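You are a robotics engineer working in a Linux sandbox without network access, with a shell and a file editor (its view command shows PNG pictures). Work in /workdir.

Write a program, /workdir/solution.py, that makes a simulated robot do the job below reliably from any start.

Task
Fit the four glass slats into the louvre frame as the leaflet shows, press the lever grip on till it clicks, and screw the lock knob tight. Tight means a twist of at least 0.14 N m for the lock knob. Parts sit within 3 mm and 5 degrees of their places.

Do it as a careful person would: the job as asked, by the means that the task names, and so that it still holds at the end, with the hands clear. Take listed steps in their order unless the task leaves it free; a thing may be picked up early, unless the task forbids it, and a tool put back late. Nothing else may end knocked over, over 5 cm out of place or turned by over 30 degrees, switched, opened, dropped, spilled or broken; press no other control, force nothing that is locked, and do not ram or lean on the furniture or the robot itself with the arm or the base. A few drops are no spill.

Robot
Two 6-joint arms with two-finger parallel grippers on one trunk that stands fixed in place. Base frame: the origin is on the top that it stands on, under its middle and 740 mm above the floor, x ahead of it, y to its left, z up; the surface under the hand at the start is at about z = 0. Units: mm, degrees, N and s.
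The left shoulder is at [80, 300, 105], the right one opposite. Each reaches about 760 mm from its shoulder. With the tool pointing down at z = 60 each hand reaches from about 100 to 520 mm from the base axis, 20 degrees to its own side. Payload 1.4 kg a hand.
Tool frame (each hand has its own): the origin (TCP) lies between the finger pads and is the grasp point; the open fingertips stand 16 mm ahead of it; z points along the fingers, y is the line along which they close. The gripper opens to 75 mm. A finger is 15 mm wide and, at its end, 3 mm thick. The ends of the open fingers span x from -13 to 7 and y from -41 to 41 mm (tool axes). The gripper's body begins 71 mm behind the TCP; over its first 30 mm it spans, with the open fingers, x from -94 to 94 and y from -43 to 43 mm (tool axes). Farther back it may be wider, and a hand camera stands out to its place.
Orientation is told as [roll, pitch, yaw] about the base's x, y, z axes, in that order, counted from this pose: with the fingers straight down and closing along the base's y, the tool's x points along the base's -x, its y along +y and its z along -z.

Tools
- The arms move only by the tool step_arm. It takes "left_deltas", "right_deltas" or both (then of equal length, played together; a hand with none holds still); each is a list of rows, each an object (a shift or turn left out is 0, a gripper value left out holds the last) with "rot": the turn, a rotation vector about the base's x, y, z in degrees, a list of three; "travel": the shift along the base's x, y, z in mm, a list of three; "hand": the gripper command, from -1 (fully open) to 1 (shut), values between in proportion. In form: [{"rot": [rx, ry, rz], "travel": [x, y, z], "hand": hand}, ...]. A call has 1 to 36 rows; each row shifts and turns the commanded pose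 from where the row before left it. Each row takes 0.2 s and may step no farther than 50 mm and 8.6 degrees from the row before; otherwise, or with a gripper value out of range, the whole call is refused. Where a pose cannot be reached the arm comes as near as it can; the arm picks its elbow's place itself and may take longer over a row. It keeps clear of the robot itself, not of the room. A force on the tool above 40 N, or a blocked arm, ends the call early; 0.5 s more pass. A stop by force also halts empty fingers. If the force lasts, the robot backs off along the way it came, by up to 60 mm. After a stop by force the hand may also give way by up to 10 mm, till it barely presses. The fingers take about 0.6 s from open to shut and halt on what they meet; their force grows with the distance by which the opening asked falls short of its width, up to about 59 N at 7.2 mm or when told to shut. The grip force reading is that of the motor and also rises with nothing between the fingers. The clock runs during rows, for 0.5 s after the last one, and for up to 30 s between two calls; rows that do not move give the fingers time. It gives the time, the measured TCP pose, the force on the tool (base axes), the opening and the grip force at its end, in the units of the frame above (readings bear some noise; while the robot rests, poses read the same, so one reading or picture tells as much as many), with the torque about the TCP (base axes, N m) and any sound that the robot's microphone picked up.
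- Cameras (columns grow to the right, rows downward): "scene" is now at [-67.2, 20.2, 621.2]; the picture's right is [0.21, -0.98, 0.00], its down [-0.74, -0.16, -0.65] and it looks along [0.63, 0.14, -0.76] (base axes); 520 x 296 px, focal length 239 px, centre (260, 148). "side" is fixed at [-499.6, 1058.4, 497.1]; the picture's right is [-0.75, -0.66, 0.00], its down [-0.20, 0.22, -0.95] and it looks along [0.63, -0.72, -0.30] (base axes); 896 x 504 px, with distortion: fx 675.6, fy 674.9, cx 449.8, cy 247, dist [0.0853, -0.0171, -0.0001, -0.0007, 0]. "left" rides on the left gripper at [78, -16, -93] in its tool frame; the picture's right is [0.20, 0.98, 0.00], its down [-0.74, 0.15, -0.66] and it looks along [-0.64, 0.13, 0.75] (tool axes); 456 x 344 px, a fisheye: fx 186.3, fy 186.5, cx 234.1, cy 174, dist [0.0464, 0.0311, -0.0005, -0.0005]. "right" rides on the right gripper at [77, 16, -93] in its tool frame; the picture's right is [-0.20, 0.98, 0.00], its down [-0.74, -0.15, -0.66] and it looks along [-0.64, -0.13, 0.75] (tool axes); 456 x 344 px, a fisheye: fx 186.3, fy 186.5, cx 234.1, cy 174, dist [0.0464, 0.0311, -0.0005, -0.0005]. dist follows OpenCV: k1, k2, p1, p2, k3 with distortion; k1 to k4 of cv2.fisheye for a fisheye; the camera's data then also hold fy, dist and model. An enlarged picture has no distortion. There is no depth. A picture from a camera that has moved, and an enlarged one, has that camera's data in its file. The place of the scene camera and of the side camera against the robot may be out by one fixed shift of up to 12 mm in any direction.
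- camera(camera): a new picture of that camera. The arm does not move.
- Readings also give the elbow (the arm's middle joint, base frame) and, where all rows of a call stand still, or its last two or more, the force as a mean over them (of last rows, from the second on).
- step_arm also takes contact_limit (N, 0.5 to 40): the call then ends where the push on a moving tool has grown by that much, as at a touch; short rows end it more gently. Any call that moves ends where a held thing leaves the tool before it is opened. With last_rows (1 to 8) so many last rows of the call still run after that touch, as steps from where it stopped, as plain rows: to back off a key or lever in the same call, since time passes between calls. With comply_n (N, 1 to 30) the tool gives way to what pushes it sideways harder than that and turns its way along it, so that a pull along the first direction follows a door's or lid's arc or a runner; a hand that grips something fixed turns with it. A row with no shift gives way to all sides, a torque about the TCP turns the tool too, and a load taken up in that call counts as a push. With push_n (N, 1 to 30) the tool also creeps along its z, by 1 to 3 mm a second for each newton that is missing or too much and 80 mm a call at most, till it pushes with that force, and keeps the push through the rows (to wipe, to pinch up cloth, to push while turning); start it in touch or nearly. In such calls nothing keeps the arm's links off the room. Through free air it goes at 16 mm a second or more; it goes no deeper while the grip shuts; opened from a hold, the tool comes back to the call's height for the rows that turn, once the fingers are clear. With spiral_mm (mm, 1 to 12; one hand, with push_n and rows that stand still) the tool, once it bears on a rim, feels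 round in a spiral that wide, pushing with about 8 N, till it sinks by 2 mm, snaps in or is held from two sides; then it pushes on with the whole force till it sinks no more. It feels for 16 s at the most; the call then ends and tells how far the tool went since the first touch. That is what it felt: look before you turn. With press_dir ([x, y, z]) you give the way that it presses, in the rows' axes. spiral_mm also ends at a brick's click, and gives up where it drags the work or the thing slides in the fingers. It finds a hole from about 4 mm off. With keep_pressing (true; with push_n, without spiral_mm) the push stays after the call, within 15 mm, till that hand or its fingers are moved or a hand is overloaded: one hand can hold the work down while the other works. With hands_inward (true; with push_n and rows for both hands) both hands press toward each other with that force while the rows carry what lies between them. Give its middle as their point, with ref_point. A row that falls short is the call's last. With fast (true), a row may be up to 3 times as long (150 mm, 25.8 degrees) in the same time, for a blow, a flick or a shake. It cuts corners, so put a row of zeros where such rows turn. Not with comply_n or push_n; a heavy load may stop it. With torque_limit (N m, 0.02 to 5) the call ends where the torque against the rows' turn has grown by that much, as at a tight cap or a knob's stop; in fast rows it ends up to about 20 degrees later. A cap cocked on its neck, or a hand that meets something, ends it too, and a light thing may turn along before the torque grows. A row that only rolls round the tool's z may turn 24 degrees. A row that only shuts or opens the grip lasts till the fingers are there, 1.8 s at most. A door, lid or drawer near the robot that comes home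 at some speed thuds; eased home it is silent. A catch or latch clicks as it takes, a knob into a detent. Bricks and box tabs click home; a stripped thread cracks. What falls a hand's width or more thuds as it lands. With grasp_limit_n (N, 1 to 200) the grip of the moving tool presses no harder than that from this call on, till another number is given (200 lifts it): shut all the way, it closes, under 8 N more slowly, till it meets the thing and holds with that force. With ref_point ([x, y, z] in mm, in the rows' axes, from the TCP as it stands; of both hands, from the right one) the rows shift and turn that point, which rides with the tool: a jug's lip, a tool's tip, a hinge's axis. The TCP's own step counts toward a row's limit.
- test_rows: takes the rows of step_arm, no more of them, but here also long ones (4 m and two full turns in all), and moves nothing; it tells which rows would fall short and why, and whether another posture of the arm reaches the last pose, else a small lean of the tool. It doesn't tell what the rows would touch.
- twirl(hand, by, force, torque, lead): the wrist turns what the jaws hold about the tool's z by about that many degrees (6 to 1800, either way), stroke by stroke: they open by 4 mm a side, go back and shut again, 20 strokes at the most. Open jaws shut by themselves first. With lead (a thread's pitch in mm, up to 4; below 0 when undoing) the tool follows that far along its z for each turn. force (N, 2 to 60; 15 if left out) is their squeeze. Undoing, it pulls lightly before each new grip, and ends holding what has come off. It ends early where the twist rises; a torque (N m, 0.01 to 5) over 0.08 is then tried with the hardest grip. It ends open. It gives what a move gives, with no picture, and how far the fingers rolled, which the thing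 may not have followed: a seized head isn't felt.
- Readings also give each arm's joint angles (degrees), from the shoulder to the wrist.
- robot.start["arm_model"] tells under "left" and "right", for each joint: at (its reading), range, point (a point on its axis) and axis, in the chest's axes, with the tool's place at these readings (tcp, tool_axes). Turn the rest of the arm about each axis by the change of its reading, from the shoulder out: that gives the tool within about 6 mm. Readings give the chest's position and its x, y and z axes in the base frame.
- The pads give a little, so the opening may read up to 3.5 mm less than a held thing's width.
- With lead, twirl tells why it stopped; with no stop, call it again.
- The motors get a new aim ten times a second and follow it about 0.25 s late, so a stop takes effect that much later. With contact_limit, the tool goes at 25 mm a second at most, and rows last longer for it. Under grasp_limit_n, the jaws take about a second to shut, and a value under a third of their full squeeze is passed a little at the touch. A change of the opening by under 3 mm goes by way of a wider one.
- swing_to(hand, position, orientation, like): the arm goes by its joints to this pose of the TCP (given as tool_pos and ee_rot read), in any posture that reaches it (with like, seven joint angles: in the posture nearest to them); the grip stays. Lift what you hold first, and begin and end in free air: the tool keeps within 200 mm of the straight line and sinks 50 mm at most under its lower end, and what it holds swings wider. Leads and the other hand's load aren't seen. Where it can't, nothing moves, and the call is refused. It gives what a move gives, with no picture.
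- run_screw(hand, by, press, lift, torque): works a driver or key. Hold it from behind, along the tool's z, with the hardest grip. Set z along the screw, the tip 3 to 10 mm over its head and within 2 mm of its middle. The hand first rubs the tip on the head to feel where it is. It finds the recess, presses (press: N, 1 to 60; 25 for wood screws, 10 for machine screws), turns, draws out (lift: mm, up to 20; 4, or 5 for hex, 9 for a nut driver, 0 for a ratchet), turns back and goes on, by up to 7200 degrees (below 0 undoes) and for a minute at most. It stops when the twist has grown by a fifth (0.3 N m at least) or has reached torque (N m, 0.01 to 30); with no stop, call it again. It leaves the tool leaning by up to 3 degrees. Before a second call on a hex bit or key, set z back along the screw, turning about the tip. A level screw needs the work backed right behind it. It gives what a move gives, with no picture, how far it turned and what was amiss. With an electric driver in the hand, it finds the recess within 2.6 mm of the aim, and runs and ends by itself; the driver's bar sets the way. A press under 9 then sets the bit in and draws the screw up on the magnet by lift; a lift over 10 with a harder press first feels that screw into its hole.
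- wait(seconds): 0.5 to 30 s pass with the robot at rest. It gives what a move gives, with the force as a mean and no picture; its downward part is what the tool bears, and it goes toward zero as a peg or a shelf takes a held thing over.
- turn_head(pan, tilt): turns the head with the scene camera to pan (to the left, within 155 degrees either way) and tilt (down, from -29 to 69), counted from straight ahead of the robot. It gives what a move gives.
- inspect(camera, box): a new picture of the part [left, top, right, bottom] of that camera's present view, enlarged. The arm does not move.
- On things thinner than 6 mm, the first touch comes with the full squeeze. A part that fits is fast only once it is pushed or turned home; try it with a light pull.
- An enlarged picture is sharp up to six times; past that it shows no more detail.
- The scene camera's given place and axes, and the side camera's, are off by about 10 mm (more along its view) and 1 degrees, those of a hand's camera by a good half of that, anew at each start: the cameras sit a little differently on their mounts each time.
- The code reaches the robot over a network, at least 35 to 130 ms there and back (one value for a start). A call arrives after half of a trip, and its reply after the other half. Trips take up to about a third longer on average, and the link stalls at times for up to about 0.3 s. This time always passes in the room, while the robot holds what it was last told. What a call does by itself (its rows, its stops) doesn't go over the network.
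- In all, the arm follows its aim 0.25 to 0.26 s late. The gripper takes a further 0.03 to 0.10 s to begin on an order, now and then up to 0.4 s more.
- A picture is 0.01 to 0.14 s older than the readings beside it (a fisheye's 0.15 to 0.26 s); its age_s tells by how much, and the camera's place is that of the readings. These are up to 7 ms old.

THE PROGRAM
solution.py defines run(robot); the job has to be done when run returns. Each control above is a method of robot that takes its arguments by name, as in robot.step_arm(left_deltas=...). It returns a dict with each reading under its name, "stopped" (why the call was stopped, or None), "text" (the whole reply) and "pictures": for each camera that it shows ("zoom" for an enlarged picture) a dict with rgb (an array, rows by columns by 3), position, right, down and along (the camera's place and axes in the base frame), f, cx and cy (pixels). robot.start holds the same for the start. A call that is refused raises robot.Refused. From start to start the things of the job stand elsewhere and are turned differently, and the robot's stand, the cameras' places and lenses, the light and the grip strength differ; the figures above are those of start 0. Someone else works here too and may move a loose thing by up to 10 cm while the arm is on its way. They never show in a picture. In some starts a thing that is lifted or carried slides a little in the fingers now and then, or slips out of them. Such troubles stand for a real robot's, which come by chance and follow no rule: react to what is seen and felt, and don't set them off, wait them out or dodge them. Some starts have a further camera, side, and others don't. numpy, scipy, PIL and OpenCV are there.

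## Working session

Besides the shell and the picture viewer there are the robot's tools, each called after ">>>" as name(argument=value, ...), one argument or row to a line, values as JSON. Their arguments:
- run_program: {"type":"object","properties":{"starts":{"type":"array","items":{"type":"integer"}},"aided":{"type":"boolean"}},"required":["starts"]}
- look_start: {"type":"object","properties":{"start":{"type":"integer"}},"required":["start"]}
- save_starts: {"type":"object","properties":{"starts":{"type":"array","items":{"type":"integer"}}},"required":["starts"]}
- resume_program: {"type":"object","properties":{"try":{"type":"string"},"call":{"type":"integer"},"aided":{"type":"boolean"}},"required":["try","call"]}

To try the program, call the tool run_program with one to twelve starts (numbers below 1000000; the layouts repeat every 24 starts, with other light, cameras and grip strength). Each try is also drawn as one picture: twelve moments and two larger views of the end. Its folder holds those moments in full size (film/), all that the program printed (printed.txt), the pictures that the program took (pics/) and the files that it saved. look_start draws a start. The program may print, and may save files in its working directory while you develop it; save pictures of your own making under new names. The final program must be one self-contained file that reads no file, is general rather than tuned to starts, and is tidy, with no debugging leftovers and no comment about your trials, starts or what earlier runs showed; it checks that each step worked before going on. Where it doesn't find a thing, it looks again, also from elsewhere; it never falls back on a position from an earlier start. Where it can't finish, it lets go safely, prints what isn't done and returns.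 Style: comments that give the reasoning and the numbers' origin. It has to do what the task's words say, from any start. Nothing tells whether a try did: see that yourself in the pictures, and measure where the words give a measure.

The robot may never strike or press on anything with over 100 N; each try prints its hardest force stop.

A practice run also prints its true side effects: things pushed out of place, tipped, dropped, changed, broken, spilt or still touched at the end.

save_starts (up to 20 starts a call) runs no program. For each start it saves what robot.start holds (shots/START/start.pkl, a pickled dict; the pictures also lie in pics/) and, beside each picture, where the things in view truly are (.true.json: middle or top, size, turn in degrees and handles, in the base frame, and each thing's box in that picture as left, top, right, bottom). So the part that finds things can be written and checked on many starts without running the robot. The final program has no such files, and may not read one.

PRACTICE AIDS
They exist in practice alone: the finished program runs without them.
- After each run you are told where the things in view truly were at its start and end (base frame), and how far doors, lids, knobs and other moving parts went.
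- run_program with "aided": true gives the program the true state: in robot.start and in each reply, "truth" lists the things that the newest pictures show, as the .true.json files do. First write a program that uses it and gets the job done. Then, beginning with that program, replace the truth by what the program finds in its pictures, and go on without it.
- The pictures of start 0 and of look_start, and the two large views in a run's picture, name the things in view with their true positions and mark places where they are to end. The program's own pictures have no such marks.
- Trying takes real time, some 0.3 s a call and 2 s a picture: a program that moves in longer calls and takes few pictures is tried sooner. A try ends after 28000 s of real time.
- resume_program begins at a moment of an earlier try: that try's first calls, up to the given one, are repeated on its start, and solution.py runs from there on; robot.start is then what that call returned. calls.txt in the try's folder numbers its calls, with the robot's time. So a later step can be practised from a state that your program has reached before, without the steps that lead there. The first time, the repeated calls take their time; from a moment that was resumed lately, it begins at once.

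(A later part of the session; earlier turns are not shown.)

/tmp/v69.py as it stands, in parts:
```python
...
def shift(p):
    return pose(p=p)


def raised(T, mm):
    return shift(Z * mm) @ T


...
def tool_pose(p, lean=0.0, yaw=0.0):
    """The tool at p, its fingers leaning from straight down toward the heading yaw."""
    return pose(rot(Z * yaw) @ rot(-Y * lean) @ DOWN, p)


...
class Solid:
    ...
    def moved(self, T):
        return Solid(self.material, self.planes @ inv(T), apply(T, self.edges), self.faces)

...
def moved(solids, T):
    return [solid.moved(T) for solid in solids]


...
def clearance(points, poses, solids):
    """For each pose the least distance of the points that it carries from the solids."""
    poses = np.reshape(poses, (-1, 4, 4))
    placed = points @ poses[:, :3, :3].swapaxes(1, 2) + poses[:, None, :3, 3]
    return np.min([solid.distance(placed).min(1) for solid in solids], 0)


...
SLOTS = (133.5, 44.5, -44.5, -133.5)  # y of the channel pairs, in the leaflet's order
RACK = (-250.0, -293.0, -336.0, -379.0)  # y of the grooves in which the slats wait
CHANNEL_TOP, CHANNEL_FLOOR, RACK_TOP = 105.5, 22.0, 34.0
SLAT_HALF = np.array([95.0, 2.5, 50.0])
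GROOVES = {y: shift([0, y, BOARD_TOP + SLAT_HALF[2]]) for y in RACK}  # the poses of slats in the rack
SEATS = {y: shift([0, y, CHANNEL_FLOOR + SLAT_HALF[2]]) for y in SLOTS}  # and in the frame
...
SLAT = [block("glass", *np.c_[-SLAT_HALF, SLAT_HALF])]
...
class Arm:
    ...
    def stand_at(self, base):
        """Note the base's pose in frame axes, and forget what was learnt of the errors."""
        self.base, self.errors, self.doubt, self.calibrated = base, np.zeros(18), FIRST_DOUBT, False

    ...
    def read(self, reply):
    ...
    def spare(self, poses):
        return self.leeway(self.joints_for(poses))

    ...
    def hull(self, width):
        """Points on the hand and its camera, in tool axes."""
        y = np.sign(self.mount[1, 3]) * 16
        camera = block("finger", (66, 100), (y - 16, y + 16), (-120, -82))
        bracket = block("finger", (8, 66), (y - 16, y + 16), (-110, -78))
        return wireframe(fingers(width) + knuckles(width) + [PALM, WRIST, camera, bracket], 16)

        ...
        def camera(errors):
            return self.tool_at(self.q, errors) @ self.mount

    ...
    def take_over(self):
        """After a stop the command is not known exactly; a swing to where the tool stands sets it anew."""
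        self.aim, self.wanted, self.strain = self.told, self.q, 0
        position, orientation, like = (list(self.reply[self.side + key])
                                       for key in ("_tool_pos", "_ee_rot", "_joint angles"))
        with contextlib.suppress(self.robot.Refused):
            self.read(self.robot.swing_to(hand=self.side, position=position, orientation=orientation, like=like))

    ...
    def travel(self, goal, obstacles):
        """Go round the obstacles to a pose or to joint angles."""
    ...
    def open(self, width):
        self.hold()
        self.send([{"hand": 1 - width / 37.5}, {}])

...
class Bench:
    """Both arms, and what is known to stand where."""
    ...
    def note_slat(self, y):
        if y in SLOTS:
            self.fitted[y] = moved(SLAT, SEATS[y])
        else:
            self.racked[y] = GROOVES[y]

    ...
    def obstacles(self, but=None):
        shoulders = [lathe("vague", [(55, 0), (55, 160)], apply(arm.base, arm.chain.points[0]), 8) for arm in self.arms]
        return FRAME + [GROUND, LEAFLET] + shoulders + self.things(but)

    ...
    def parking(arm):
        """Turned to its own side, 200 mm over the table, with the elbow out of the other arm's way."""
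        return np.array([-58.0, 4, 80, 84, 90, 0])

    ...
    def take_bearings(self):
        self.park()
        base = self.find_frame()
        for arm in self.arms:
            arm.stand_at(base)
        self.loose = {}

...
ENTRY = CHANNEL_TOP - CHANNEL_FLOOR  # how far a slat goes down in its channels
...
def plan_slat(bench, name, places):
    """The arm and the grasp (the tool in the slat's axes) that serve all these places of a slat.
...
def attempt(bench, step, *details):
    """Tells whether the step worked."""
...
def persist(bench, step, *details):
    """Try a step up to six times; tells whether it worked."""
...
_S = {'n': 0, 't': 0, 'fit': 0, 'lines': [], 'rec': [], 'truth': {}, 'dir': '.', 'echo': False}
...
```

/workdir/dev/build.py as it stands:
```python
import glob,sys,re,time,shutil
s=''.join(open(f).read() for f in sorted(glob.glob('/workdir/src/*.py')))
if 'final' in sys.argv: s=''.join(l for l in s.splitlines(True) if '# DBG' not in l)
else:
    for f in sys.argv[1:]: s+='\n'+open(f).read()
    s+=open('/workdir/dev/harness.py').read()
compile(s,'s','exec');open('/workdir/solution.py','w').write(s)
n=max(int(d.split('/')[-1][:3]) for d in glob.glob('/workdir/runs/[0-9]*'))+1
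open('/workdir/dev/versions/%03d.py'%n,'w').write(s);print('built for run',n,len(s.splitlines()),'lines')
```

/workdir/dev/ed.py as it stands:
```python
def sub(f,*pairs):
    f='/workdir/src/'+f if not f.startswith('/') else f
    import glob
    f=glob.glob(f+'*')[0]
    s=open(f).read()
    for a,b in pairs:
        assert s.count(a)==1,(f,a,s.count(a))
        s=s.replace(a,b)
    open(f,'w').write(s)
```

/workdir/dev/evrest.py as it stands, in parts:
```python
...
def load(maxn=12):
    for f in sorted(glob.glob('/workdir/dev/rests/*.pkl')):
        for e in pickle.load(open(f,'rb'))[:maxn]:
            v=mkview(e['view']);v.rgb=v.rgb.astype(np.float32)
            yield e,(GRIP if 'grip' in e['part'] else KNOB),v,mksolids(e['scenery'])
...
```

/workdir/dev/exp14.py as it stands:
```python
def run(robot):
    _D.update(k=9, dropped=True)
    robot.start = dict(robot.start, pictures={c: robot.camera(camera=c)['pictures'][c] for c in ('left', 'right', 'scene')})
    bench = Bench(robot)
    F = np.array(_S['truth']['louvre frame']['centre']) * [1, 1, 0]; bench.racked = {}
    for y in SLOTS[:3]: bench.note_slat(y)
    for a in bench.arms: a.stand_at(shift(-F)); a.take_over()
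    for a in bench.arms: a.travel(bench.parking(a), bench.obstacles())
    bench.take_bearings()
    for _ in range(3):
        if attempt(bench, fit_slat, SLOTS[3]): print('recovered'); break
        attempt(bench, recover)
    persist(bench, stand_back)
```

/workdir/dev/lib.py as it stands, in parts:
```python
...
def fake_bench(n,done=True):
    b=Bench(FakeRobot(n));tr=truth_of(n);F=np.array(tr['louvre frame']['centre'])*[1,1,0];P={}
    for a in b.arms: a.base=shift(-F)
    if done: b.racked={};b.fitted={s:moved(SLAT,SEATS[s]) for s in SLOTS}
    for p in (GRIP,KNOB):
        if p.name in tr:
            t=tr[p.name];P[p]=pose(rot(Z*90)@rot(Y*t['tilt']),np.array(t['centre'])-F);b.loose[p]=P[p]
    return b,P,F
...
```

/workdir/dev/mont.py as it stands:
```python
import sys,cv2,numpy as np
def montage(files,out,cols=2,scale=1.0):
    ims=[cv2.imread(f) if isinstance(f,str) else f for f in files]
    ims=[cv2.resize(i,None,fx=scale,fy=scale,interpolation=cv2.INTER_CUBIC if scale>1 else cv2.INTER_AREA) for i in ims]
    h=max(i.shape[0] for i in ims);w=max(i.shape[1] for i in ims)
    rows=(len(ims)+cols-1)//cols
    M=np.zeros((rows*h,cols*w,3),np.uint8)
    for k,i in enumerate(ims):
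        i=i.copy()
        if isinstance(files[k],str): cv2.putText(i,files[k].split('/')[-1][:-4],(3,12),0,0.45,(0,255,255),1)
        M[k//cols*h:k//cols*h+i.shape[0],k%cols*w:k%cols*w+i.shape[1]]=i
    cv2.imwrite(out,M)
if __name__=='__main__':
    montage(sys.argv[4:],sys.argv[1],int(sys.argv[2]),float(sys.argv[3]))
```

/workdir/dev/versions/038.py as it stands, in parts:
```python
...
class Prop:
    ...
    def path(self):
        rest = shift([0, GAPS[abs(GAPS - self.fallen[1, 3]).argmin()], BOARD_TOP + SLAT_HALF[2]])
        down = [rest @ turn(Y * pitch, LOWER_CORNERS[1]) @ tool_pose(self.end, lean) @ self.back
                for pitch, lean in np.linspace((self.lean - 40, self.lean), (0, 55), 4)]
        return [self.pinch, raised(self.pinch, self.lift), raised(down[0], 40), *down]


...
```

View /tmp/a.png

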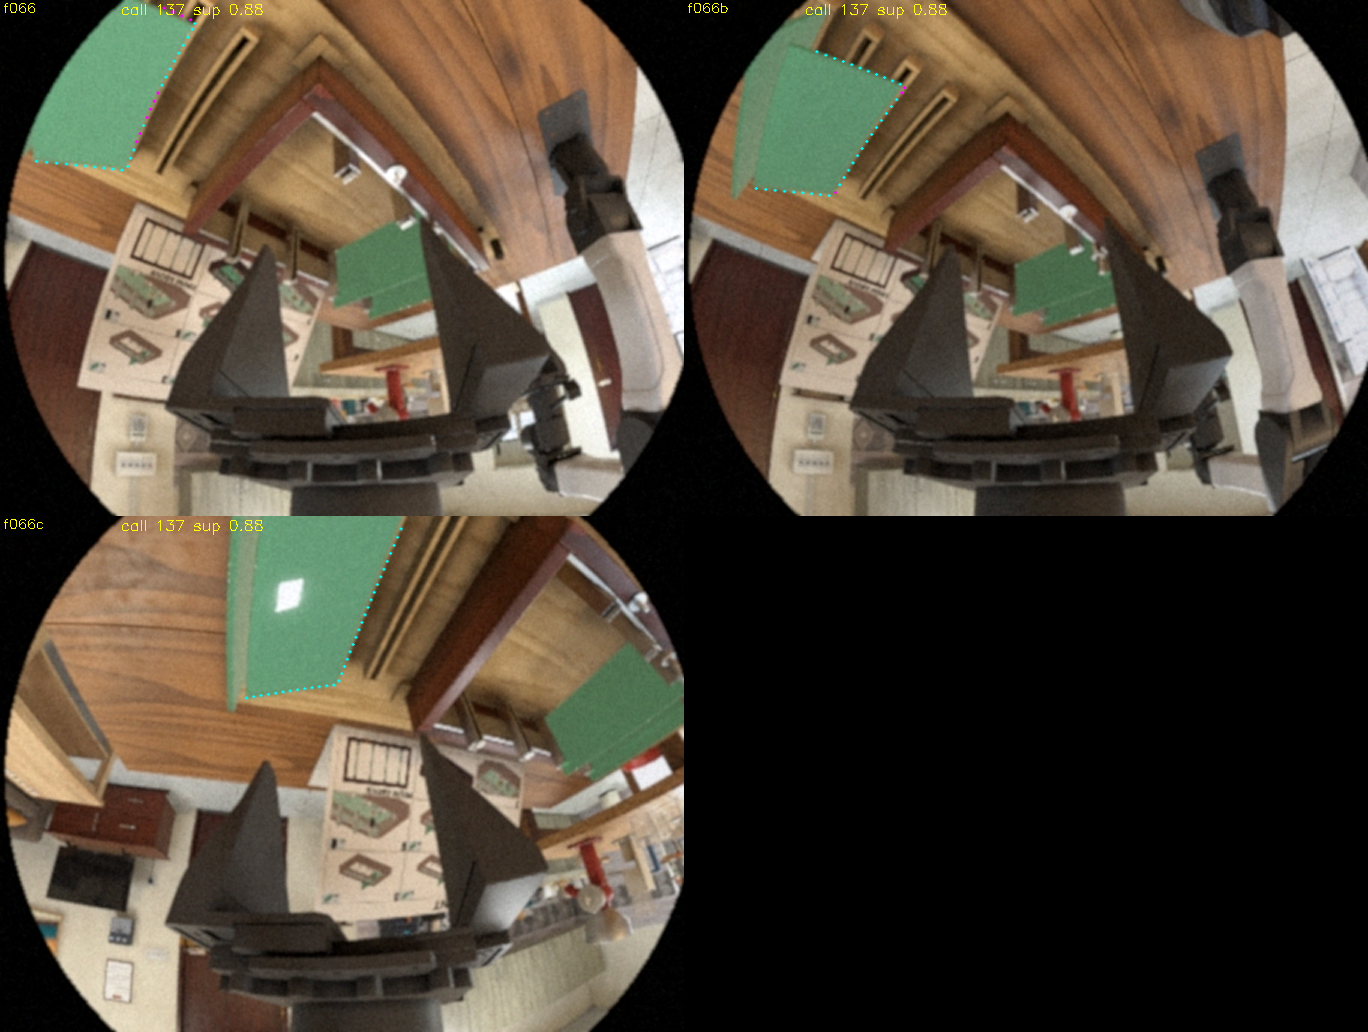

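```bash
cd /workdir && python3 - <<'E'
import sys; sys.path.insert(0,'dev')
from ed import sub
sub('75',('RACK_TOP < T[2, 3] < RACK_TOP + 25','RACK_TOP < T[2, 3] < RACK_TOP + 35'))
E
cat dev/exp14.py | tail -3; sed -n 108,120p runs/070_start348/calls.txt
cat > dev/exp19.py <<'E'
def run(robot):
    robot.start = dict(robot.start, pictures={c: robot.camera(camera=c)['pictures'][c] for c in ('left', 'right', 'scene')})
    bench = Bench(robot); k = 2
    F = np.array(_S['truth']['louvre frame']['centre']) * [1, 1, 0]
    for y in RACK[:k + 1]: del bench.racked[y]
    for y in SLOTS[:k]: bench.note_slat(y)
    for a in bench.arms: a.stand_at(shift(-F)); a.take_over()
    for a in bench.arms: a.travel(bench.parking(a), bench.obstacles())
    bench.take_bearings()
    for slot in SLOTS[k:]:
        for _ in range(3):
            if attempt(bench, fit_slat, slot): print('fitted'); break
            attempt(bench, recover)
        else: break
    persist(bench, stand_back)
E
python3 dev/build.py dev/exp19.py
```

```text
        if attempt(bench, fit_slat, SLOTS[3]): print('recovered'); break
        attempt(bench, recover)
    persist(bench, stand_back)
108 256.7 s camera
109 260.3 s step_arm
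110 261.4 s step_arm
111 263.8 s step_arm
112 264.9 s step_arm
113 267.9 s step_arm
114 275.7 s step_arm
115 280.8 s step_arm
116 281.9 s turn_head
117 281.9 s camera
118 284.3 s step_arm
119 284.3 s inspect
120 285.7 s step_arm
built for run 71 2095 lines
```

>>> resume_program(
  try="070_start348",
  call=113,
  aided=true,
)

```text
start 348: the program ran to its end; ended at 395 s after 59 calls; force stops 0; side effects: none; picture: runs/071_start348/film.png
truly, at the start (base frame, mm): glass slat middle [365.0, -60.0, 62.0], turned -90.0 degrees; glass slat middle [365.0, -103.0, 62.0], turned -90.0 degrees; glass slat middle [365.0, -146.0, 62.0], turned -90.0 degrees; glass slat middle [365.0, -189.0, 62.0], turned -90.0 degrees; lever grip middle [228.0, 434.0, 32.0], turned -9.0 degrees; lock knob middle [352.0, 539.0, 9.0], turned -52.0 degrees; louvre frame middle [365.0, 190.0, 68.0], turned -90.0 degrees; louvre work board middle [385.0, 140.0, 17.0], turned -90.0 degrees
truly, at the end (base frame, mm): glass slat middle [364.0, 323.0, 72.0], turned -90.0 degrees; glass slat middle [364.0, 235.0, 72.0], turned -90.0 degrees; glass slat middle [381.0, -143.0, 57.0], turned -89.0 degrees; glass slat middle [365.0, -192.0, 62.0], turned -90.0 degrees; lever grip middle [228.0, 434.0, 32.0], turned -8.0 degrees; lock knob middle [352.0, 539.0, 9.0], turned -52.0 degrees; louvre frame middle [365.0, 190.0, 68.0], turned -90.0 degrees
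Trouble: no arm reaches both the slat and its channels
Trouble: no arm reaches both the slat and its channels
Trouble: no arm reaches both the slat and its channels
```

```bash
cd /workdir && grep " fallen " runs/071_start348/log.txt | cut -c1-170; cat > /tmp/why.py <<'E'
exec(open('/workdir/dev/lib.py').read())
k,T=pickle.load(open('/workdir/dev/fallen_cases.pkl','rb'))[348]
for n in (14,11,17,12,9,4,10):
    b,P,F=fake_bench(n,False)
    for j in range(k+1): del b.racked[RACK[j]]
    for j in range(k): b.note_slat(SLOTS[j])
    ob=b.obstacles('fallen');far=T[0,3]+abs(T[0,:3])@SLAT_HALF+22;out=[]
    for y in (-336,-326,-314):
      for lean,arm in itertools.product((20,30,40),b.arms):
        path=[tool_pose([x,y,T[2,3]],lean) for x in np.linspace(far,6,10)];path=[raised(path[0],90),raised(path[0],55)]+path
        s=arm.spare(path).min()
        if s>-5: out.append((y,lean,arm.side[0],round(s),round(clearance(arm.hull(38),path,ob).min())))
    print(F[:2],out)
    G=GROOVES[RACK[3]];S=SEATS[SLOTS[2]];pl=[G,raised(G,46),raised(S,ENTRY+20),S]
    for fallen,BITES in (([],(26,18)),(moved(SLAT,T),(26,18)),(moved(SLAT,raised(T,-7)),(26,18)),(moved(SLAT,T),(26,18,10)),(moved(SLAT,T),(26,18,6))):
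        b.fallen=fallen
        def log(*a): pass
        try: a,g=plan_slat(b,RACK[3],pl);print('  ok',a.side,g[:3,3],end='')
        except Trouble: print('  none',end='')
    print()
E
python3 /tmp/why.py
```

```text
30 324s f15 fallen -250 1224.80 [   9.44 -332.41   63.51] [  10.68 -333.24   63.98] [0.03 0.41 0.91] 0.91 159 ERR [-5.3 -0.2  7. ]
42 349s f19 fallen -250 1231.10 [  10.42 -331.41   62.42] [  10.96 -332.78   62.77] [-0.02 -0.4  -0.92] 0.91 158 ERR [-5.   0.2  5.8]
54 374s f23 fallen -250 1235.80 [   9.57 -331.82   63.32] [  11.45 -332.9    63.45] [0.03 0.4  0.92] 0.87 152 ERR [-4.6  0.1  6.4]
[365.  90.] [(-336, 20, 'r', 13, 0), (-336, 30, 'r', 30, -2), (-336, 40, 'r', 22, -2), (-326, 20, 'r', 12, 6), (-326, 30, 'r', 30, 6), (-326, 40, 'r', 23, 6), (-314, 20, 'r', 12, 14), (-314, 30, 'r', 29, 14), (-314, 40, 'r', 24, 15)]
  ok right [-40.   0.  24.]  none  ok right [-40.   0.  32.]  ok right [-40.   0.  40.]  ok right [-40.   0.  44.]
[315.  90.] [(-336, 20, 'r', 18, 0), (-336, 30, 'r', 20, -2), (-336, 40, 'r', 15, -2), (-326, 20, 'r', 18, 6), (-326, 30, 'r', 22, 6), (-326, 40, 'r', 15, 6), (-314, 20, 'r', 17, 14), (-314, 30, 'r', 24, 14), (-314, 40, 'r', 16, 15)]
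  ok right [-30.   0.  24.]  none  ok right [-30.   0.  32.]  ok right [-30.   0.  40.]  ok right [-30.   0.  44.]
[315. 140.] [(-336, 20, 'r', 16, 0), (-336, 30, 'r', 27, -2), (-336, 40, 'r', 18, -2), (-326, 20, 'r', 16, 6), (-326, 30, 'r', 28, 6), (-326, 40, 'r', 19, 6), (-314, 20, 'r', 15, 14), (-314, 30, 'r', 30, 14), (-314, 40, 'r', 21, 15)]
  ok right [-40.   0.  24.]  none  ok right [-50.   0.  32.]  ok right [-50.   0.  40.]  ok right [-50.   0.  44.]
[365. 190.] [(-336, 20, 'r', 6, 0), (-336, 30, 'r', 25, -2), (-336, 40, 'r', 32, -2), (-326, 20, 'r', 5, 6), (-326, 30, 'r', 24, 6), (-326, 40, 'r', 33, 6), (-314, 20, 'r', 4, 14), (-314, 30, 'r', 24, 14), (-314, 40, 'r', 35, 15)]
  ok right [-60.   0.  32.]  none  ok right [-60.   0.  32.]  ok right [-50.   0.  40.]  ok right [-50.   0.  44.]
[315. 240.] [(-336, 20, 'r', 10, 0), (-336, 30, 'r', 25, -2), (-336, 40, 'r', 32, -2), (-326, 20, 'r', 9, 6), (-326, 30, 'r', 24, 6), (-326, 40, 'r', 34, 6), (-314, 20, 'r', 7, 14), (-314, 30, 'r', 23, 14), (-314, 40, 'l', 4, 15), (-314, 40, 'r', 36, 15)]
  ok left [-40.   0.  24.]  none  ok left [-40.   0.  32.]  ok left [-40.   0.  40.]  ok left [-50.   0.  44.]
[315. 290.] [(-336, 20, 'r', 3, 0), (-336, 30, 'r', 20, -2), (-336, 40, 'l', 21, -2), (-336, 40, 'r', 35, -2), (-326, 20, 'r', 1, 6), (-326, 30, 'r', 19, 6), (-326, 40, 'l', 24, 6), (-326, 40, 'r', 34, 6), (-314, 20, 'r', -3, 14), (-314, 30, 'l', 6, 14), (-314, 30, 'r', 17, 14), (-314, 40, 'l', 26, 15), (-314, 40, 'r', 33, 15)]
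  ok left [-30.   0.  24.]  none  ok left [-30.   0.  32.]  ok left [-30.   0.  40.]  ok left [-40.   0.  44.]
[365. 290.] [(-336, 30, 'r', 13, -2), (-336, 40, 'r', 33, -2), (-326, 30, 'r', 10, 6), (-326, 40, 'l', 3, 6), (-326, 40, 'r', 32, 6), (-314, 30, 'r', 3, 14), (-314, 40, 'l', 11, 15), (-314, 40, 'r', 30, 15)]
  ok left [-40.   0.  24.]  none  ok left [-40.   0.  32.]  ok left [-40.   0.  40.]  ok left [-40.   0.  44.]
```

```bash
cd /workdir && python3 - <<'E'
import sys; sys.path.insert(0,'dev')
from ed import sub
sub('75',('RACK_TOP < T[2, 3] < RACK_TOP + 35','RACK_TOP < T[2, 3] < RACK_TOP + 25'))
sub('70',('''    plans = []
    for arm in bench.arms:
        choices = np.array(list(itertools.product(range(-60, -19, 10), range(15, 66, 5), (0, 180), BITES)))
''','''    plans = []
    bites = BITES + (10,) if bench.fallen else BITES  # a fallen slat may lean on it
    for arm in bench.arms:
        choices = np.array(list(itertools.product(range(-60, -19, 10), range(15, 66, 5), (0, 180), bites)))
'''),('"no arm reaches both the slat and its channels"','"no hand gets at both the slat and its channels"'))
E
python3 dev/build.py dev/exp19.py
```

```text
built for run 72 2096 lines
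```

>>> resume_program(
  try="070_start348",
  call=113,
  aided=true,
)

```text
start 348: the program ran to its end; ended at 699 s after 168 calls; force stops 1, the hardest at 40 N; side effects: none; picture: runs/072_start348/film.png
truly, at the start (base frame, mm): glass slat middle [365.0, -60.0, 62.0], turned -90.0 degrees; glass slat middle [365.0, -103.0, 62.0], turned -90.0 degrees; glass slat middle [365.0, -146.0, 62.0], turned -90.0 degrees; glass slat middle [365.0, -189.0, 62.0], turned -90.0 degrees; lever grip middle [228.0, 434.0, 32.0], turned -9.0 degrees; lock knob middle [352.0, 539.0, 9.0], turned -52.0 degrees; louvre frame middle [365.0, 190.0, 68.0], turned -90.0 degrees; louvre work board middle [385.0, 140.0, 17.0], turned -90.0 degrees
truly, at the end (base frame, mm): glass slat middle [364.0, 323.0, 72.0], turned -90.0 degrees; glass slat middle [364.0, 235.0, 72.0], turned -90.0 degrees; glass slat middle [377.0, -146.0, 37.0], turned -2.0 degrees; glass slat middle [365.0, 145.0, 72.0], turned -90.0 degrees; lever grip middle [228.0, 434.0, 32.0], turned -8.0 degrees; lock knob middle [352.0, 539.0, 9.0], turned -52.0 degrees; louvre frame middle [365.0, 190.0, 68.0], turned -90.0 degrees
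fitted
Trouble: the fingers have not shut on the slat
Trouble: the left arm stopped in row 8 (left hand): the force on the tool passed its limit at 40 N (the readings are from after the stop); the commanded pose is now the measured one
Trouble: the fingers have not shut on the slat
```

```bash
cd /workdir && grep -E " fallen |scoop|TROUBLE|TEXT| width" runs/072_start348/log.txt | cut -c1-200; sed -n '/scoop/,/TROUBLE/p' runs/072_start348/log.txt | cut -c1-170 | head -48
```

```text
30 325s f15 fallen -250 1232.50 [   9.55 -332.87   63.68] [  10.45 -333.58   63.9 ] [-0.02 -0.4  -0.92] 0.89 155 ERR [-5.6 -0.6  6.9]
40 356s f23 width 4.60 58.00
76 437s f50 fallen -250 1287.80 [  12.65 -338.73   41.02] [  16.99 -339.77   34.97] [ 0.   -0.01  1.  ] 0.97 197 ERR [ 1.  -0.8 -2. ]
76 437s f50 scoop right 50.00 18 [-30.   0.  38.] 45.00
94 493s f54 width 0.00 43.80
94 493s f54 TROUBLE fit_slat Trouble('the fingers have not shut on the slat')
106 518s f58 fallen -250 1355.70 [   8.65 -332.27   42.73] [  13.37 -333.12   36.09] [ 0.01 -0.    1.  ] 0.97 233 ERR [ 0.4 -0.1 -0.9]
106 518s f58 scoop left 50.00 18 [-45.   0.  38.] 45.00
126 574s f69 TEXT step_arm stops so far: 1, the hardest at 40 N | stopped in row 8 (left hand): the force on the tool passed its limit at 40 N (the readings are from after the stop); the commanded pos
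127 575s f69 TEXT swing_to stops so far: 1, the hardest at 40 N
127 575s f69 TROUBLE fit_slat Trouble('the left arm stopped in row 8 (left hand): the force on the tool passed its limit at 40 N (the readings are from after the stop); the commanded pose is now the m
128 577s f69 TEXT step_arm stops so far: 1, the hardest at 40 N
129 578s f69 TEXT step_arm stops so far: 1, the hardest at 40 N
130 581s f69 TEXT step_arm stops so far: 1, the hardest at 40 N
131 589s f69 TEXT step_arm stops so far: 1, the hardest at 40 N
132 594s f69 TEXT step_arm stops so far: 1, the hardest at 40 N
133 595s f69 TEXT step_arm stops so far: 1, the hardest at 40 N
134 603s f69 TEXT step_arm stops so far: 1, the hardest at 40 N
135 608s f69 TEXT step_arm stops so far: 1, the hardest at 40 N
137 609s f70 TEXT step_arm stops so far: 1, the hardest at 40 N
138 611s f70 TEXT step_arm stops so far: 1, the hardest at 40 N
140 612s f71 TEXT step_arm stops so far: 1, the hardest at 40 N
141 617s f71 TEXT step_arm stops so far: 1, the hardest at 40 N
142 617s f73 fallen -250 1380.00 [   8.12 -332.04   43.52] [  12.84 -333.09   36.49] [ 0.01 -0.    1.  ] 1.00 249 ERR [-0.2 -0.1 -0.5]
142 617s f73 scoop left 50.00 18 [-45.   0.  38.] 45.00
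143 631s f73 TEXT step_arm stops so far: 1, the hardest at 40 N
144 633s f73 TEXT step_arm stops so far: 1, the hardest at 40 N
145 634s f73 TEXT step_arm stops so far: 1, the hardest at 40 N
146 642s f73 TEXT step_arm stops so far: 1, the hardest at 40 N
147 648s f73 TEXT step_arm stops so far: 1, the hardest at 40 N
148 650s f73 TEXT step_arm stops so far: 1, the hardest at 40 N
150 656s f74 TEXT step_arm stops so far: 1, the hardest at 40 N
152 660s f75 TEXT step_arm stops so far: 1, the hardest at 40 N
156 663s f79 TEXT step_arm stops so far: 1, the hardest at 40 N
157 665s f79 TEXT step_arm stops so far: 1, the hardest at 40 N
158 669s f79 TEXT step_arm stops so far: 1, the hardest at 40 N
159 671s f79 TEXT step_arm stops so far: 1, the hardest at 40 N
160 674s f79 TEXT step_arm stops so far: 1, the hardest at 40 N
161 676s f79 TEXT step_arm stops so far: 1, the hardest at 40 N
162 679s f79 TEXT step_arm stops so far: 1, the hardest at 40 N
163 680s f79 TEXT step_arm stops so far: 1, the hardest at 40 N
163 680s f79 width 0.00 44.80
163 680s f79 TROUBLE fit_slat Trouble('the fingers have not shut on the slat')
164 682s f79 TEXT step_arm stops so far: 1, the hardest at 40 N
165 683s f79 TEXT step_arm stops so far: 1, the hardest at 40 N
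166 686s f79 TEXT step_arm stops so far: 1, the hardest at 40 N
167 694s f79 TEXT step_arm stops so far: 1, the hardest at 40 N
168 699s f79 TEXT step_arm stops so far: 1, the hardest at 40 N
76 437s f50 scoop right 50.00 18 [-30.   0.  38.] 45.00
79 458s f50 creep [ -12.65 -415.35  129.94] [1.2  0.4  1.02] [ 0.35  0.07 -0.32  0.08  0.55  0.1 ] [ 0.6  0.2 -0.6]
80 458s f52 look right [-1.1   2.29 -0.18 -0.19  0.37 -0.17] 0.77 95 [0.62 0.65 0.97 0.17 0.14 0.11]
81 464s f52 creep [ -12.65 -415.35   79.94] [ 1.24 -0.09  1.05] [ 0.05  0.26 -0.54  0.43  0.06 -0.06] [-0.4  0.7 -1.3]
82 464s f53 look right [ 0.55  1.5   0.07 -0.21  0.13  0.08] 0.76 82 [0.54 0.45 0.96 0.17 0.17 0.13]
83 468s f53 creep [ -12.77 -397.82   59.41] [1.68 0.76 2.26] [ 0.21  0.   -0.47  0.21  0.12  0.01] [ 0.1 -0.6  0.1]
84 471s f53 creep [ -12.77 -397.82   59.41] [ 0.68 -0.92 -1.99] [-0.15  0.61 -0.14 -0.07  0.01 -0.19] [ 0.   0.4 -0.4]
85 474s f53 creep [ -12.77 -397.82   59.41] [-0.32  0.71 -0.43] [ 0.14  0.03  0.13 -0.21  0.02  0.09] [ 1.  -0.3 -0.8]
86 474s f54 look right [-0.71  0.43  0.14  0.05 -0.25 -0.08] 0.83 81 [0.55 0.29 0.97 0.15 0.17 0.13]
87 477s f54 creep [ -12.82 -391.97   52.57] [ 0.37  1.56 -0.12] [ 0.32  0.38 -0.51  0.54  0.04  0.04] [-0.7 -0.7 -0.1]
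88 479s f54 creep [ -12.86 -386.13   45.72] [ 0.32 -1.29  0.49] [-0.26 -0.03 -0.45  0.91 -0.1  -0.32] [-0.1 -0.8  0.3]
89 482s f54 creep [ -12.78 -378.59   68.19] [-0.55 -6.89 -5.7 ] [-0.38 -0.15  0.44  0.6   1.76 -0.86] [-0.5 -1.3 -1.8]
90 485s f54 creep [ -12.72 -374.71   83.32] [ 0.07 -2.85 -2.97] [-0.21  0.16  0.14  0.21  0.63 -0.26] [-0.3  0.3 -0.3]
91 488s f54 creep [ -12.68 -366.84   96.13] [-0.21  0.71  0.24] [ 0.11 -0.   -0.03 -0.02 -0.09 -0.18] [ 0.3  0.6 -1.3]
92 490s f54 creep [ -12.68 -359.21  101.57] [-0.8   0.12 -1.51] [-0.07  0.08  0.3  -0.31 -0.31 -0.26] [ 0.  -1.3  0.4]
93 492s f54 creep [ -12.7  -346.99  102.45] [-1.51  0.89 -1.  ] [ 0.24 -0.02 -0.01  0.38  0.04 -0.08] [-0.7 -0.5 -0.7]
94 493s f54 width 0.00 43.80
94 493s f54 TROUBLE fit_slat Trouble('the fingers have not shut on the slat')
106 518s f58 scoop left 50.00 18 [-45.   0.  38.] 45.00
112 538s f61 mount left [-2.91  1.6  -1.7  -0.03 -0.89  0.06] [0.98 0.88]
115 548s f63 look left [-17.89  -1.59   1.18   2.71  -1.07   2.52] 0.90 457 [0.47 0.53 0.28 0.1  0.07 0.07]
117 551s f65 look left [-3.41  0.96 -2.87  0.26 -0.4   0.05] 0.91 258 [0.79 0.59 0.59 0.14 0.12 0.07]
119 556s f66 look left [ 1.04  0.81  0.51 -0.17  0.4  -0.07] 0.92 405 [0.41 0.56 0.44 0.09 0.08 0.08]
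122 566s f66 creep [ -26.77 -255.53  132.  ] [-1.22  0.01 -0.65] [ 0.14 -0.06  0.1   0.1   0.03 -0.  ] [-1.3 -0.2 -0.5]
123 566s f68 look left [ 0.5  -2.9   4.43 -0.29  0.09  0.81] 0.87 174 [0.61 0.44 0.33 0.12 0.13 0.09]
124 572s f68 creep [ -26.77 -255.53   82.  ] [0.04 0.02 0.92] [ 0.01 -0.13  0.01  0.    0.04  0.06] [ 0.5 -0.5  1.3]
125 572s f69 look left [ 1.61 -0.94  0.2  -0.01  0.1   0.22] 0.75 51 [0.42 0.34 0.41 0.14 0.18 0.14]
126 574s f69 TEXT step_arm stops so far: 1, the hardest at 40 N | stopped in row 8 (left hand): the force on the tool passed its limit at 40 N (the readings are from afte
127 575s f69 TEXT swing_to stops so far: 1, the hardest at 40 N
127 575s f69 TROUBLE fit_slat Trouble('the left arm stopped in row 8 (left hand): the force on the tool passed its limit at 40 N (the readings are from after the stop); t
142 617s f73 scoop left 50.00 18 [-45.   0.  38.] 45.00
143 631s f73 TEXT step_arm stops so far: 1, the hardest at 40 N
144 633s f73 TEXT step_arm stops so far: 1, the hardest at 40 N
145 634s f73 TEXT step_arm stops so far: 1, the hardest at 40 N
146 642s f73 TEXT step_arm stops so far: 1, the hardest at 40 N
147 648s f73 TEXT step_arm stops so far: 1, the hardest at 40 N
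148 650s f73 TEXT step_arm stops so far: 1, the hardest at 40 N
148 650s f73 creep [ -27.23 -255.57  132.58] [ 0.23 -1.93  2.61] [ 0.15  0.06 -0.41 -0.01  0.08 -0.01] [-0.5  0.5  0.2]
149 650s f74 look left [-0.4   0.5   0.15 -0.14 -0.18 -0.05] 0.92 196 [0.51 0.32 0.34 0.09 0.11 0.09]
150 656s f74 TEXT step_arm stops so far: 1, the hardest at 40 N
150 656s f74 creep [ -27.23 -255.57   82.58] [-0.16 -0.05 -0.55] [ 0.04  0.09 -0.15  0.24  0.03 -0.16] [ 0.7  0.2 -1.1]
151 656s f75 look left [ 0.74 -0.4   0.38 -0.01  0.07  0.11] 0.76 53 [0.42 0.32 0.41 0.13 0.17 0.13]
152 660s f75 TEXT step_arm stops so far: 1, the hardest at 40 N
152 660s f75 creep [ -28.4  -272.79   61.81] [ 0.44 -0.45 -2.18] [-0.05  0.45 -0.3   0.23 -0.09  0.01] [ 0.5 -0.7  0.2]
153 660s f76 look left [-0.16 -0.28 -0.28  0.05 -0.02 -0.01] 0.89 33 [0.56 0.44 0.88 0.15 0.2  0.19]
153 660s f77 look left [-0.25 -0.34 -0.29  0.05 -0.01 -0.01] 0.81 30 [1.11 1.11 2.41 0.3  0.53 0.53]
154 660s f78 look left [-0.2  -0.28 -0.26  0.04 -0.02 -0.02] 0.84 31 [0.61 0.49 1.15 0.17 0.23 0.22]
154 660s f79 look left [-0.34 -0.37 -0.21  0.02 -0.02 -0.03] 0.86 32 [1.17 1.22 3.06 0.27 0.6  0.62]
```

View /workdir/runs/072_start348/film.png

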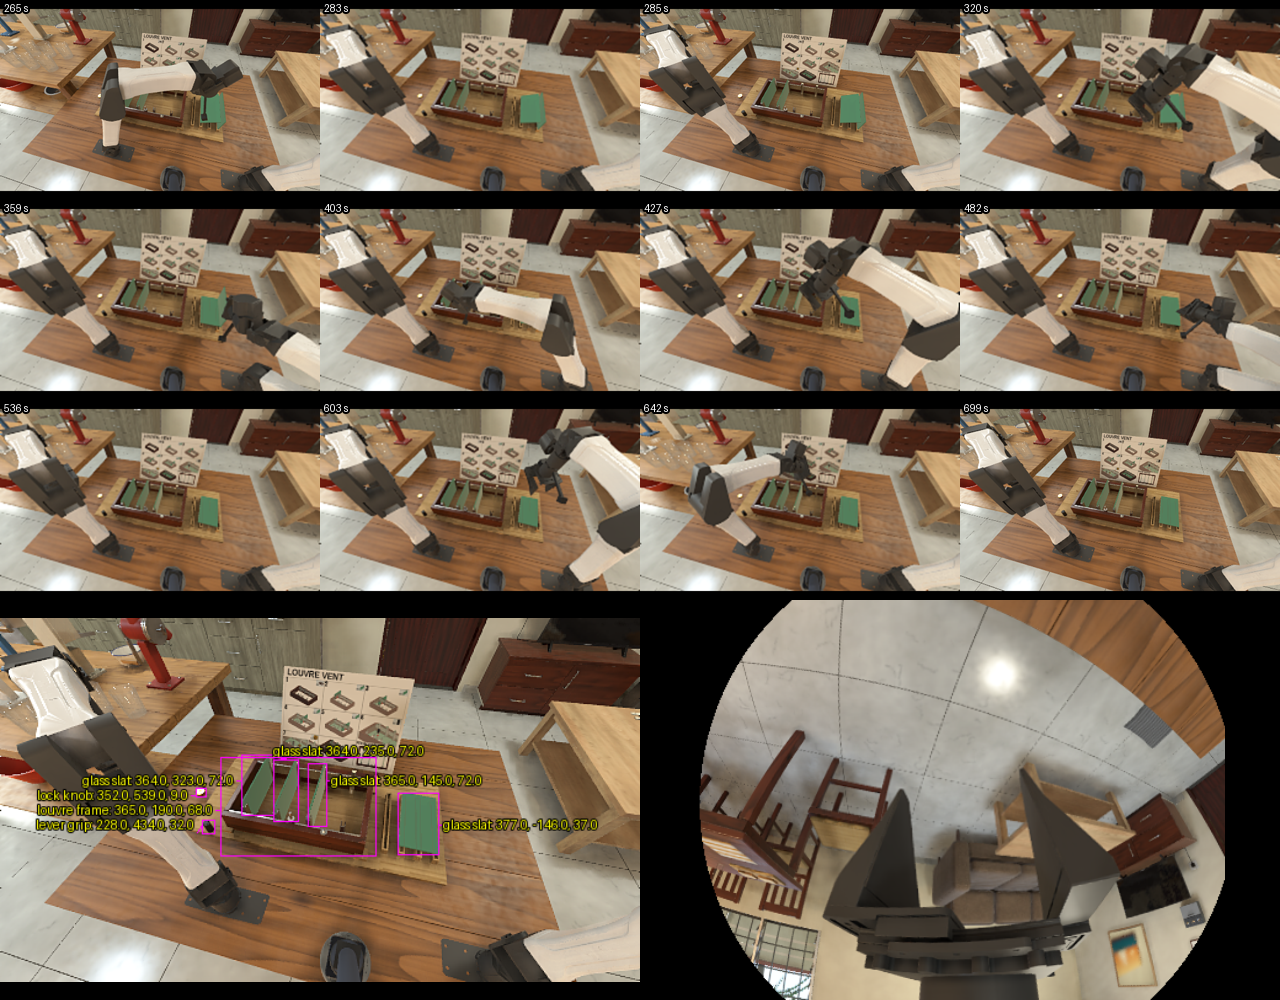

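```bash
cd /workdir && python3 dev/build.py final && awk 'length>120' solution.py | head; grep -n "DBG\|log(" solution.py | head; wc -l solution.py; python3 -c "import ast;ast.parse(open('solution.py').read())"; ls src dev
```

```text
built for run 73 1999 lines
302:    r, g, b = np.moveaxis(np.log(np.asarray(rgb, np.float32) + 10), -1, 0)
1488:    colours = np.log(cv2.GaussianBlur(view.rgb, (0, 0), 0.4 * step)[::step, ::step] + 10)
1513:            spots.append((likeness[patch].mean() - 0.15 * abs(np.log(size)), point))
1999 solution.py
dev:
75_fallen.py
75_with_prop.py.txt
build.py
cast.py
drop.py
ed.py
evglass.py
evglass2.py
evglass3.py
evglass4.py
evlook.py
evrest.py
exp1.py
exp10.py
exp11.py
exp12.py
exp13.py
exp14.py
exp15.py
exp16.py
exp17.py
exp18.py
exp19.py
exp2.py
exp25.py
exp3.py
exp4.py
exp5.py
exp6.py
exp7.py
exp8.py
exp9.py
extract.py
fallen_cases.pkl
final_030.py
final_058.py
final_062.py
final_066.py
fingersets.pkl
fitfinger.py
fitmodel.py
g
glass
harness.py
joints.py
kin.py
lg
lib.py
looks
margins.py
mont.py
offs.py
pic.py
replay.py
rests
slips.py
stress.py
sum
sweep.py
tight.py
upic.py
ureplay.py
versions
vis.py
xglass.py
xrest.py

src:
10_geometry.py
20_shapes.py
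30_vision.py
40_chain.py
50_arm.py
60_bench.py
70_slats.py
75_fallen.py
80_finding.py
82_fetching.py
84_fastening.py
90_run.py
```

```bash
cd /workdir && cat src/75*
```

```text
# ---------------------------------------------------------------- a slat that has fallen

class Greens:
    """The rays of a view with their votes: for a slat where it is green for no known reason, else against."""

    def __init__(self, view, scenery):
        self.eye, (rays, green) = view.at[:3, 3], view.green_rays(4)
        index, free = first_hit(scenery, self.eye, rays)
        known = np.array([solid.material == "glass" for solid in scenery] + [False])[index]
        votes = np.where(green, 1.0 - known, -0.7)
        useful = (votes != 0) & (rays[:, 2] < -0.3)  # flatter rays leave the bench
        self.rays, self.free, self.votes = (np.float32(values[useful]) for values in (rays, free, votes))

    def count(self, poses):
        """The sum of the votes of those rays that would meet a slat, for each of its poses."""
        axes = np.float32(poses[:, :3, :3].transpose(2, 0, 1))
        eye, rays = (axes * np.float32(self.eye - poses[:, :3, 3])).sum(-1, keepdims=True), axes @ self.rays.T
        reach = -eye[1] / (rays[1] + 1e-9)
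        inside = [abs(eye[k] + reach * rays[k]) < SLAT_HALF[k] for k in (0, 2)]
        return (inside[0] & inside[1] & (reach > 0) & (reach < self.free)) @ self.votes


def best_voted(greens, y):
    """The slat pose with most votes, and their number. Clouds of poses narrow down from several attitudes."""
    random, found = np.random.default_rng(0), []
    for attitude in (0 * X, 45 * X, -45 * X, 90 * X, 120 * unit(X + Y + Z)):
        middle, cover = np.r_[0, y, 55, 0, 0, 0], spread((50, 100, 20), (22, 12, 15))
        for _ in range(18):
            steps = random.multivariate_normal(middle, cover, 200, check_valid="ignore")
            poses = np.array([pose(R, p) for R, p in zip(rot(steps[:, 3:]) @ rot(attitude), steps[:, :3])])
            votes = sum(green.count(poses) for green in greens)
            best = steps[votes.argsort()[-16:]]
            cover = 0.4 * cover + 0.6 * (best - middle).T @ (best - middle) / len(best)
            middle = best.mean(0)
        found.append((poses[votes.argmax()], votes.max()))
    return max(found, key=lambda entry: entry[1])


def find_fallen(bench):
    """The pose of a slat that is in none of the known places, or None. Each part of the board gets three looks."""
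    best, found = 0.7, None
    for y in (-250, -60, -400, 130):
        views, greens = [], []
        for x, swing in ((-60, 15), (-170, 0), (-60, -15)):  # the camera sees little on the robot's side of its aim
            arm = bench.overlook(x, y, swing=swing)
            views.append(bench.look(arm))
            greens.append(Greens(views[-1], bench.scenery(arm)))
        T, votes = best_voted(greens, y)
        fit = Fit(views, SLAT, T, spread(3, 2), FRAME + bench.things(), 3)
        log("fallen", y, votes, T[:3, 3], fit.T[:3, 3], fit.T[:3, 1], fit.support, fit.count, true_of("glass slat", fit.T[:3, 3]))  # DBG
        if votes > 60 and fit.support > best:  # a slat in full view gets some hundred votes
            best, found = fit.support, fit.T
        if best > 0.82:
            break
    return found


class Scoop:
    """A way to pick up a slat: one finger goes under its upper long edge and tilts it up about the other.

    It ends with the slat between the open fingers at the grasp. Where there is little room they start
    shallower, and go deeper once the slat is steeper.
    """

    def __init__(self, fallen, grasp, tilt, shallower):
        self.grasp, self.tilt, self.shallower = grasp, tilt, shallower
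        self.start, self.side = fallen, np.copysign(1, fallen[2, 1])
        # A slat may slide off if it is tilted far, or pushed along while it is still flat.
        self.risk = tilt / 10 + shallower * (0.05 + abs(self.slat(1)[2, 1]) / 3)

    def slat(self, share):
        return self.start @ turn(-X * self.side * self.tilt * share, -Z * SLAT_HALF[2])

    def tool(self, share, back=0):
        """Its pose at that share of the tilt. The lower pad starts 1.5 mm under the slat, and soon bears on it."""
        aside = np.interp(share, (0, 0.2, 0.6, 1), (10, 18, 15, 0)) if self.tilt else 0
        offset = [0, aside * self.side, (1 - share ** 3) * self.shallower + back]
        lag = apply(self.slat(share) - self.slat(1), Z * SLAT_HALF[2])
        return shift(lag) @ self.slat(1) @ shift(offset) @ self.grasp

    def approach(self):
        """From above, to where the fingertips are 8 mm off the edge."""
        return [raised(self.tool(0, HOVER), 50), self.tool(0, HOVER), self.tool(0, 36 - self.shallower)]


def scoops_for(fallen, grasp):
    for flip, shallower in itertools.product((0 * X, X, Y, Z), (0, 9, 18)):
        T = fallen @ turn(180 * flip)  # a slat looks the same in these four attitudes
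        if T[2, 2] > -0.1:
            # The upper finger has to clear the slat, which would fall over if tilted past the upright.
            most = min(30 + 1.2 * shallower, abs(angle(T[:3, 1], Z) - 90))
            on_long_edge = abs(T[2, 0]) < 0.4  # if it isn't, it can only be pinched as it stands
            for tilt in np.arange(0, most * on_long_edge + 0.1, 10):
                yield Scoop(T, grasp, tilt, shallower)


def plan_scoop(bench, fallen, seat):
    """The arm and the scoop that get the slat to that seat best; None if no finger gets under it."""
    plans, obstacles = [], bench.obstacles("fallen")
    for arm, x, lean in itertools.product(bench.arms, (-55, -45, -30, -15), range(15, 56, 10)):
        hull, grasp = arm.hull(SLAT_OPENING), tool_pose([x, 0, SLAT_HALF[2] - 12], lean)
        at_seat = arm.spare([seat @ grasp, raised(seat, ENTRY + 20) @ grasp]).min()
        if at_seat < 0 or clearance(hull, seat @ grasp, obstacles + moved(SLAT, seat)) < 3.5:
            continue
        for scoop in scoops_for(fallen, grasp):
            path = np.array(scoop.approach() + [scoop.tool(share) for share in (0, 0.5, 1)])
            room = clearance(hull, path, obstacles).min()
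            spare = min(arm.spare(path).min(), at_seat) if room > 0 else 0
            if spare > 0:
                plans.append((min(room, 6) + min(spare, 9) / 3 - scoop.risk - awkwardness(x, lean) / 12, arm, scoop))
    return max(plans, key=lambda plan: plan[0])[1:] if plans else None


def close_in(bench, arm, opening, approach):
    """Bring the open fingers next to a fallen slat by way of three poses, with a look at the frame from each."""
    bench.ready(arm)
    arm.open(opening)
    arm.travel(approach[0], bench.obstacles())
    for goal, within in zip(approach, (3, 3, 1)):
        arm.settle(goal, within)
        if norm((arm.tool - goal)[:3, 3]) > 8:  # more than the sag in free air
            raise Trouble("the hand is held up on its way to the fallen slat")
        bench.look(arm)


def scoop_up(bench, arm, scoop):
    log("scoop", arm.side, scoop.tilt, scoop.shallower, scoop.grasp[:3, 3], angle(scoop.grasp[:3, 2], -Z))  # DBG
    close_in(bench, arm, SLAT_OPENING, scoop.approach())
    for goal in [scoop.tool(0, 9)] + [scoop.tool(share) for share in np.linspace(0, 1, 6)]:
        if norm(arm.creep(goal, dwell=2)) > 12:  # a slat's weight holds the soft wrist back by less
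            arm.creep(scoop.approach()[-1], pace=4, dwell=0)
            raise Trouble("the fingers are held up at the fallen slat")
    bench.fallen, bench.source = [], GROOVES[max(set(RACK) - set(bench.racked))]
    pinch_slat(arm, scoop.slat(1))
    arm.rise(80)  # clear of the frame's rails
    see_held_slat(bench, arm)


def draw_out(bench, fallen):
    """Draw a slat that lies on the rack toward the robot, till its near part is free of the bars and the frame.

    The fingers straddle a bar behind its far end. Tells whether a hand could get there.
    """
    opening, bar = 38, min(RACK, key=lambda y: abs(y - fallen[1, 3]))
    far = fallen[0, 3] + abs(fallen[0, :3]) @ SLAT_HALF + 22
    near = 6  # leaves its middle 14 mm short of the ends of the bars, where it would tip
    for lean, arm in itertools.product((20, 30, 40), bench.arms):
        path = [tool_pose([x, bar, fallen[2, 3]], lean) for x in np.linspace(far, near, 10)]
        path = [raised(path[0], 90), raised(path[0], 55)] + path
        if arm.spare(path).min() > 0 and clearance(arm.hull(opening), path, bench.obstacles("fallen")).min() > 3:
            close_in(bench, arm, opening, path[:3])
            lag = 0
            while arm.tool[0, 3] > near + 2 and lag < 55:  # the drag, 3 to 8 N, bends the wrist by up to 45 mm
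                step = np.clip((path[-1] - arm.tool)[:3, 3] * [1, 0.6, 0], -12, 12)  # bearing down would add drag
                lag = norm(arm.creep(shift(step) @ arm.goal, dwell=2))
            release(arm, opening, 100)
            return True
    return False


def take_fallen(bench, slot, may_draw=True):
    """Pick up a slat that has fallen, if it is found and a hand can get it to that slot."""
    bench.fallen = []
    T = find_fallen(bench)
    if T is None:
        return
    nearest = min(RACK + SLOTS, key=lambda y: abs(y - T[1, 3]))
    if norm(T[:2, 3] - [0, nearest]) < 6 and abs(T[1, 1]) > 0.99:  # it has dropped into a place made for it
        return bench.note_slat(nearest)
    bench.fallen = moved(SLAT, T)
    plan = plan_scoop(bench, T, SEATS[slot])
    on_rack = T[0, 3] > -80 and T[1, 3] < RACK[0] + 25 and RACK_TOP < T[2, 3] < RACK_TOP + 25
    if plan is not None:
        scoop_up(bench, *plan)
    elif may_draw and on_rack and draw_out(bench, T):
        take_fallen(bench, slot, may_draw=False)
```

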